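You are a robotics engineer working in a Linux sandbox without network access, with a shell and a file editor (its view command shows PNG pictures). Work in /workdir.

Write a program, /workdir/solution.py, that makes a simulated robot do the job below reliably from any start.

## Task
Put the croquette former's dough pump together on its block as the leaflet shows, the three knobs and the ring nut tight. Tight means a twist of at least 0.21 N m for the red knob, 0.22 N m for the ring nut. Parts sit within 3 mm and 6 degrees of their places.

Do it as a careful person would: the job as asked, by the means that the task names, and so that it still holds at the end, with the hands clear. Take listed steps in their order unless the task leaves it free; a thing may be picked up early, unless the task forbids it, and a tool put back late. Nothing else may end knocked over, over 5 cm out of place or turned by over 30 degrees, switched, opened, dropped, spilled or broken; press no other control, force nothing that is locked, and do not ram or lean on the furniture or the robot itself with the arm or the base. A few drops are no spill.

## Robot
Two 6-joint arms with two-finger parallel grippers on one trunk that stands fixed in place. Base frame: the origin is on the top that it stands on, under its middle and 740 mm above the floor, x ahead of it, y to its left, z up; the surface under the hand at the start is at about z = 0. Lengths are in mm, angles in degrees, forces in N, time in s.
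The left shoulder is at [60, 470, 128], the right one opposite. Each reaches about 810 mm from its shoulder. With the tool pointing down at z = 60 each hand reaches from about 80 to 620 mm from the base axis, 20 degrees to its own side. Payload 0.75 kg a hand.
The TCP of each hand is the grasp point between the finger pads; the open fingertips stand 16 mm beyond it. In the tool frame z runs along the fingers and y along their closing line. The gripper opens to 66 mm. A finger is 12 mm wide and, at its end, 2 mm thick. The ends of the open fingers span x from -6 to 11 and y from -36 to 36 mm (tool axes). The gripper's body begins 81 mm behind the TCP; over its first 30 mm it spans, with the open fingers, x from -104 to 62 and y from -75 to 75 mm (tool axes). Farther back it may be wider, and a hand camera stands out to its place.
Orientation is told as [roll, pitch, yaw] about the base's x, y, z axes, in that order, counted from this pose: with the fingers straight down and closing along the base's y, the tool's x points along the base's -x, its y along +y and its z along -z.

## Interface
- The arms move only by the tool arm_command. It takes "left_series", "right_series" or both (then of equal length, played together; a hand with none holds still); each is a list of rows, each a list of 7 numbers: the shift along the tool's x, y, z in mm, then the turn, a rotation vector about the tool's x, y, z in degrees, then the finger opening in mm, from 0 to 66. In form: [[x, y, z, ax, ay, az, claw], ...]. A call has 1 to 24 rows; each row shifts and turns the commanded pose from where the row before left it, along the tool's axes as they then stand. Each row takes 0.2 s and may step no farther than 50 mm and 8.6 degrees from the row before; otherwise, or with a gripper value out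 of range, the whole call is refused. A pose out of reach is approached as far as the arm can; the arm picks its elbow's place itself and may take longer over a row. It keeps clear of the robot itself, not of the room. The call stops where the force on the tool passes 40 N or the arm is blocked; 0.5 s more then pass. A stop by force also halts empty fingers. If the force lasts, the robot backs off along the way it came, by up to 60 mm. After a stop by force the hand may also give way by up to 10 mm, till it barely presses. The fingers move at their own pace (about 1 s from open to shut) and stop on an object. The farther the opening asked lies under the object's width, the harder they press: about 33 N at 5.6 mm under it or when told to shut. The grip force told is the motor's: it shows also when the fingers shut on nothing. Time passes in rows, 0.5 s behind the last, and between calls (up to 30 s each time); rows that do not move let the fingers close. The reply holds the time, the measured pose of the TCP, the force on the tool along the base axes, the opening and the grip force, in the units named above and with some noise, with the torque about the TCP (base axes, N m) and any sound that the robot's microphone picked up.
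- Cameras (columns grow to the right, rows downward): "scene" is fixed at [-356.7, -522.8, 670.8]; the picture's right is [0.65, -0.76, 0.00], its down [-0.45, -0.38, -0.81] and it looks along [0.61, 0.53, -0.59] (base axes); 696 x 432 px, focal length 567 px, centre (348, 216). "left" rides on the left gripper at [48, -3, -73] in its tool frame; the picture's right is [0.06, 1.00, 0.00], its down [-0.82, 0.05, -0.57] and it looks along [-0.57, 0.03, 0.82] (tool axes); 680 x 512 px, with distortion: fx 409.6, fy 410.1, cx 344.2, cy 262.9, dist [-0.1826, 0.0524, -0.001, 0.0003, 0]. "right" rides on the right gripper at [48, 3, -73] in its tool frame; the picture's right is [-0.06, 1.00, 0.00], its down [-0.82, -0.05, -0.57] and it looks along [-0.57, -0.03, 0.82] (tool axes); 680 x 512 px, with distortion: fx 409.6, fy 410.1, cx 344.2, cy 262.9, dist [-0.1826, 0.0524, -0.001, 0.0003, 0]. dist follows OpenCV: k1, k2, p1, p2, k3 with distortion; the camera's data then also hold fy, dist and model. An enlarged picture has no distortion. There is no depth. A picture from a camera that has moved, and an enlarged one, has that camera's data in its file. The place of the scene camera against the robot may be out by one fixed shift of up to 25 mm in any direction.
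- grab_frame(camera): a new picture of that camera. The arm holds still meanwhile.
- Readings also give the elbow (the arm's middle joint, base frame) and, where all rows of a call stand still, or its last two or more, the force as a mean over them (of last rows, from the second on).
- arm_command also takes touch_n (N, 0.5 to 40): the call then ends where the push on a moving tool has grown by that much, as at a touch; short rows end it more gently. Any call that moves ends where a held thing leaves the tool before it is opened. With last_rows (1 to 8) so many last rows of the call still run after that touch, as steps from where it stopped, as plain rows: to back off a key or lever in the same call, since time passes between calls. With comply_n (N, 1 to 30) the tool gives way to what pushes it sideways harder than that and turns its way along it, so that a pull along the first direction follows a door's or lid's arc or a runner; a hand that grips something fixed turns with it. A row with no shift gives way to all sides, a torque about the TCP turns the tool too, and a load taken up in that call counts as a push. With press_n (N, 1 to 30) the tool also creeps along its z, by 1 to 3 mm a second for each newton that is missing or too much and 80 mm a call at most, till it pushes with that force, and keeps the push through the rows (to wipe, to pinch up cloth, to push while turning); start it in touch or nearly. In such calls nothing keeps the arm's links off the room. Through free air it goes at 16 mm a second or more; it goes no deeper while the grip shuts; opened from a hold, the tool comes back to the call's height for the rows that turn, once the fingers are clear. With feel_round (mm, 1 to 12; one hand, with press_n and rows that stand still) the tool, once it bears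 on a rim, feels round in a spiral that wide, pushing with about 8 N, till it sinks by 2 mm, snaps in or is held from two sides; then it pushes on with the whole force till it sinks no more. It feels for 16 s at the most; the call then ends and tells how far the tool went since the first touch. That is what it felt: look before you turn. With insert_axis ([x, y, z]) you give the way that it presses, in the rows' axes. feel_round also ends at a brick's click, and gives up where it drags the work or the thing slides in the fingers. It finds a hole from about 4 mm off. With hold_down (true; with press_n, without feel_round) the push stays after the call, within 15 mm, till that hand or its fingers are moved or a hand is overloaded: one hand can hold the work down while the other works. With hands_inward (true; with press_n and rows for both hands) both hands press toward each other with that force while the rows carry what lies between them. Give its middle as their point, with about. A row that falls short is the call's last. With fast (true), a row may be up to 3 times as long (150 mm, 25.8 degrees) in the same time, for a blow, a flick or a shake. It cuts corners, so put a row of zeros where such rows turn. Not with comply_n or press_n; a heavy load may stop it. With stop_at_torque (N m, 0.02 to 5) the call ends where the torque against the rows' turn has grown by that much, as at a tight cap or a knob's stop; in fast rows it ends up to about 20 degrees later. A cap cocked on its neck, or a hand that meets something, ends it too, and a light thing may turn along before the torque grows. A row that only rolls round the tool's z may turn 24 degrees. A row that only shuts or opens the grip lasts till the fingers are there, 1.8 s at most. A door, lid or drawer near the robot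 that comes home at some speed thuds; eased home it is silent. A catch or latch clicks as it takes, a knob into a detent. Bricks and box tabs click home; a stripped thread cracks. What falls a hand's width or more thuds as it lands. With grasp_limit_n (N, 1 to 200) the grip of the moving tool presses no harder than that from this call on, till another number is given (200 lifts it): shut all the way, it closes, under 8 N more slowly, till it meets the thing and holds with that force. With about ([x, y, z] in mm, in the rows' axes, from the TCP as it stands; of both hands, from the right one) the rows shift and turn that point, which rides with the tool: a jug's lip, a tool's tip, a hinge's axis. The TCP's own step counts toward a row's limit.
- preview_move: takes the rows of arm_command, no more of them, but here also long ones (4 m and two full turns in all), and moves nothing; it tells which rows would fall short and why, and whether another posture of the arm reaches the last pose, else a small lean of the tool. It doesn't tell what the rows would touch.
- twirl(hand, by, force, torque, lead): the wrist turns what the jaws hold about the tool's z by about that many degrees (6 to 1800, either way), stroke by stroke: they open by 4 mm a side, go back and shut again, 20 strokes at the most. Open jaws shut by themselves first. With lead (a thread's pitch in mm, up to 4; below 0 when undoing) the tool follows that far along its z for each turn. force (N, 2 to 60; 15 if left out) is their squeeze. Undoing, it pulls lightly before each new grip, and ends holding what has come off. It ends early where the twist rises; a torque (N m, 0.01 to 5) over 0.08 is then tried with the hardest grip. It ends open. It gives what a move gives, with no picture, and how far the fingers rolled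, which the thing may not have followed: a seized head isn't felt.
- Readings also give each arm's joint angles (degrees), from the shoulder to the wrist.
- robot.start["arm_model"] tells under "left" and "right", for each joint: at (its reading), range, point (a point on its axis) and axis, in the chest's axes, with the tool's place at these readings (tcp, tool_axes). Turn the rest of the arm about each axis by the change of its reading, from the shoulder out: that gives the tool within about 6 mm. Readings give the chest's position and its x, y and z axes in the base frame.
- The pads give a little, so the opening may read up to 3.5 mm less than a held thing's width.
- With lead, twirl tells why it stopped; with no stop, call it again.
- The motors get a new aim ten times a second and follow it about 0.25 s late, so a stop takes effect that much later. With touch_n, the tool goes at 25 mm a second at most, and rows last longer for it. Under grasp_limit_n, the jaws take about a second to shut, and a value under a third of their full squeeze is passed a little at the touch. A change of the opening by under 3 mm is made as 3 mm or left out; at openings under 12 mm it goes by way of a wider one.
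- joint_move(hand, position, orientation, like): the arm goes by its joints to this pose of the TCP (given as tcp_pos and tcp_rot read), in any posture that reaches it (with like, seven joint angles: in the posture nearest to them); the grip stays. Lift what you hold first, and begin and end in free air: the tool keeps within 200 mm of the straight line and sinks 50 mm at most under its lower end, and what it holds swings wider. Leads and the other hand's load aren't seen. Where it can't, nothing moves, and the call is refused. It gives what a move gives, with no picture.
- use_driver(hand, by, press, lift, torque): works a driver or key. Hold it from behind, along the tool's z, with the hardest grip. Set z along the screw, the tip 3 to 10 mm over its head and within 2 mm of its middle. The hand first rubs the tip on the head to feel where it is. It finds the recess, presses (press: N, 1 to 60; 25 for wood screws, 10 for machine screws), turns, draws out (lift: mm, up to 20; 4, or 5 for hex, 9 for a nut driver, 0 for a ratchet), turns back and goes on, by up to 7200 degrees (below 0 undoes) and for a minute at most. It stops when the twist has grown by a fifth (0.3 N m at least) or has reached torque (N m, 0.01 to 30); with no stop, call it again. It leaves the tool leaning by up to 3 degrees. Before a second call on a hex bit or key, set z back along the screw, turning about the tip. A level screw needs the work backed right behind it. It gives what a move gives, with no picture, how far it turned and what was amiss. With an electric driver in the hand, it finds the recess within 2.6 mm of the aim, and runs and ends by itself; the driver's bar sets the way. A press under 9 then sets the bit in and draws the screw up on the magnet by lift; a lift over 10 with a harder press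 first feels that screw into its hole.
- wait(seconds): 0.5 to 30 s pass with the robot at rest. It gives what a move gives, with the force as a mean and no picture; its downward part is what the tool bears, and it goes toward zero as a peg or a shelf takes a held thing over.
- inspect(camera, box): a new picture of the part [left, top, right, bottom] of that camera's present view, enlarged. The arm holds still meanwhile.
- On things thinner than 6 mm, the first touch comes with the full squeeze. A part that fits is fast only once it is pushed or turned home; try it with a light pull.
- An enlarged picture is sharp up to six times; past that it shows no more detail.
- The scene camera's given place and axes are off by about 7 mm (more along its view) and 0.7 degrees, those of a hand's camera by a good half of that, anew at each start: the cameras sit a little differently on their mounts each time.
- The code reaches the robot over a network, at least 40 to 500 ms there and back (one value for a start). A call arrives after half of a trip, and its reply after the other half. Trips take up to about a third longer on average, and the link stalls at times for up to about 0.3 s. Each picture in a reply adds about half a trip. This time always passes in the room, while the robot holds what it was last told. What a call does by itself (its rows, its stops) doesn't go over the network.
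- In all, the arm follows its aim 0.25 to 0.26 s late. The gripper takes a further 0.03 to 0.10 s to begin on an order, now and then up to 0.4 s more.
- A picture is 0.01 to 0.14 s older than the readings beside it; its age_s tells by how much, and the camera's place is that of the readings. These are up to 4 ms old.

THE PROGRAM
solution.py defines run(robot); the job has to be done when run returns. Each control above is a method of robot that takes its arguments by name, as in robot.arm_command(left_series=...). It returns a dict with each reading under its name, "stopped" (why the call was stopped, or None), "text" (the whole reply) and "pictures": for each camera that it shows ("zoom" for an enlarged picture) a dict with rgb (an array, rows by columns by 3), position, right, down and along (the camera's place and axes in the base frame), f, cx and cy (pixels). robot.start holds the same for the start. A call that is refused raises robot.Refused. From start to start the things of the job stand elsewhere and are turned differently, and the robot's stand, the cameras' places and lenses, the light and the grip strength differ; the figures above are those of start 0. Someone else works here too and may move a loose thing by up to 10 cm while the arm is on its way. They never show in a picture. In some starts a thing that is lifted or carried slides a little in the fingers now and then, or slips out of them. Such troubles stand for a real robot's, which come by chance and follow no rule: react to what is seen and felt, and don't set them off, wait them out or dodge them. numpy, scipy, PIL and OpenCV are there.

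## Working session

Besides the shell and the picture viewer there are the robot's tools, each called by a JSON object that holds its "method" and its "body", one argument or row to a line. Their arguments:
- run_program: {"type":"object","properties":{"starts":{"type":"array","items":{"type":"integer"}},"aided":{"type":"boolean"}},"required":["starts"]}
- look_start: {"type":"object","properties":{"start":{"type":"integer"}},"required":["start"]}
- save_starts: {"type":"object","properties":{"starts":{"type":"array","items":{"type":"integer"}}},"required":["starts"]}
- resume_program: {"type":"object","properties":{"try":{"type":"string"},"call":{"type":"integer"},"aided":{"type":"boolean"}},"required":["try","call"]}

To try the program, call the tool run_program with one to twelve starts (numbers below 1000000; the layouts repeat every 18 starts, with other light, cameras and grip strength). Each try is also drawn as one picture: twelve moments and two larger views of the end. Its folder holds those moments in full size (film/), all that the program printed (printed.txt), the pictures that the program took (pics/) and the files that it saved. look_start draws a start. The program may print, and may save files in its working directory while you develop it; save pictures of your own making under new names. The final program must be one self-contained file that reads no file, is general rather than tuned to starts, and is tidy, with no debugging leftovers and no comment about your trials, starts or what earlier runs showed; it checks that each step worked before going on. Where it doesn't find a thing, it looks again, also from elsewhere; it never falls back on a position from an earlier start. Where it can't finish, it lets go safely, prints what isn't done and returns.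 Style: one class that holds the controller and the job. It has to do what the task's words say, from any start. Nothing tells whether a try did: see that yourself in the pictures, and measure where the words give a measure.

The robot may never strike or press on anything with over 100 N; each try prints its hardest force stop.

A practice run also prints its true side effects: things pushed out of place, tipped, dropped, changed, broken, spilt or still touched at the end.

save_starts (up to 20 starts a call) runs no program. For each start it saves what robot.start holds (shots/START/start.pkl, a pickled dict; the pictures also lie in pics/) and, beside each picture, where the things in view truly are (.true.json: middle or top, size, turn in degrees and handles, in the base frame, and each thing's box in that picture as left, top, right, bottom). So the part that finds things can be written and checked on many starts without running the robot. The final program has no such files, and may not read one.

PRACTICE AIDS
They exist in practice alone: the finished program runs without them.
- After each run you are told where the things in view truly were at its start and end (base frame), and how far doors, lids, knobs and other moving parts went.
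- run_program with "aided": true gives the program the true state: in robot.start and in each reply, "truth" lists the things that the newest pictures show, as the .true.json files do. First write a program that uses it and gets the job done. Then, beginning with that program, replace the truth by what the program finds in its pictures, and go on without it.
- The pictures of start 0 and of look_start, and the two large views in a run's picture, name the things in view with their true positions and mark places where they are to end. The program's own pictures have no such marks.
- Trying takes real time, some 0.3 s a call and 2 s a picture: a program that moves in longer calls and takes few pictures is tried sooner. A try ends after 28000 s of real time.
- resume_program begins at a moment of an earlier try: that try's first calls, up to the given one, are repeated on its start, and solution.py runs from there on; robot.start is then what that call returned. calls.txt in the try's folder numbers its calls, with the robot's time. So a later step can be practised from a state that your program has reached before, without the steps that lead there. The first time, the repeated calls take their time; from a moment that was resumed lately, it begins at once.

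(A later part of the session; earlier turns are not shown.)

View /workdir/view/s_a.png

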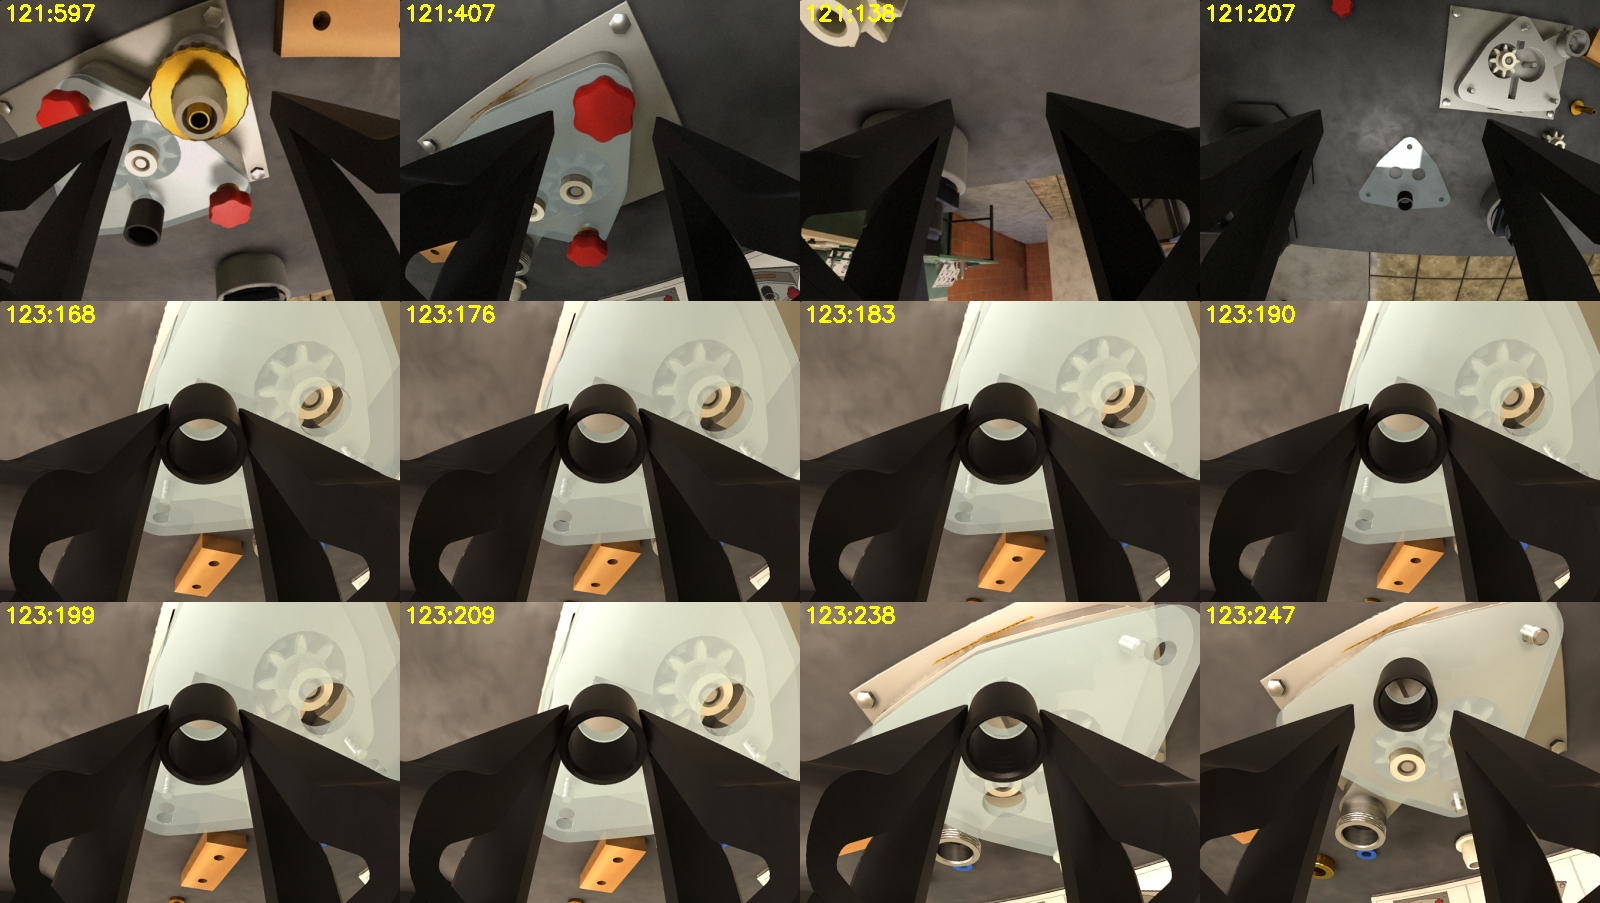

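View /workdir/view/s_b.png

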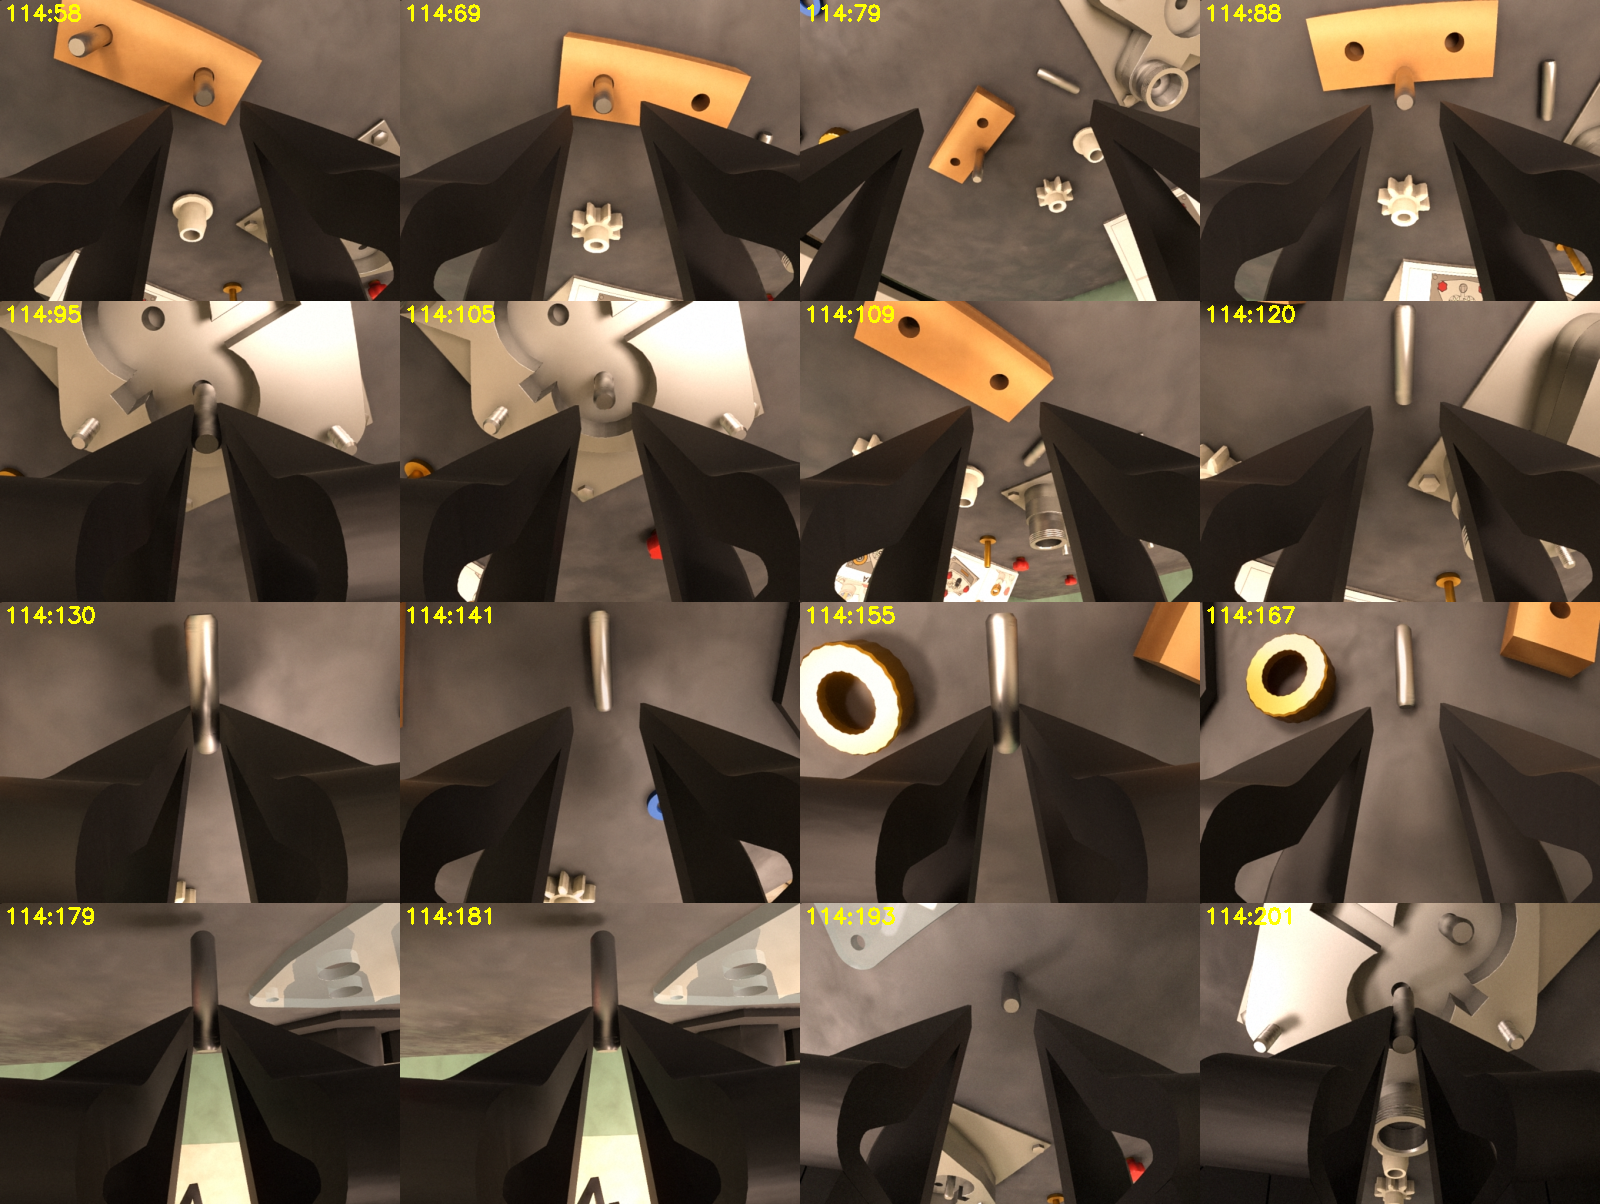

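```bash
cd /workdir && cmp solution.py runs/033_start123/solution.py && cmp solution.py runs/027_start100/solution.py && echo "solution.py is the file that was tried" && cat runs/027_*/printed.txt runs/033_*/printed.txt | sort | uniq -c | sort -rn
```

```text
solution.py is the file that was tried
     24 The pump is put together.
      4 Setback: the knob is not where it was.
      2 Setback: the shaft slipped out of the fingers.
      2 Setback: the ring nut slipped out of the fingers.
      2 Setback: the gear is not where it was.
      1 Setback: the shaft is not where it was.
      1 Setback: the seal slipped out of the fingers.
      1 Setback: the right arm was held up on its way.
      1 Setback: the left arm was held up on its way.
      1 Setback: the gear cannot be got at.
      1 Setback: the cover is not where it was.
      1 Setback: the cover does not go into its place.
```

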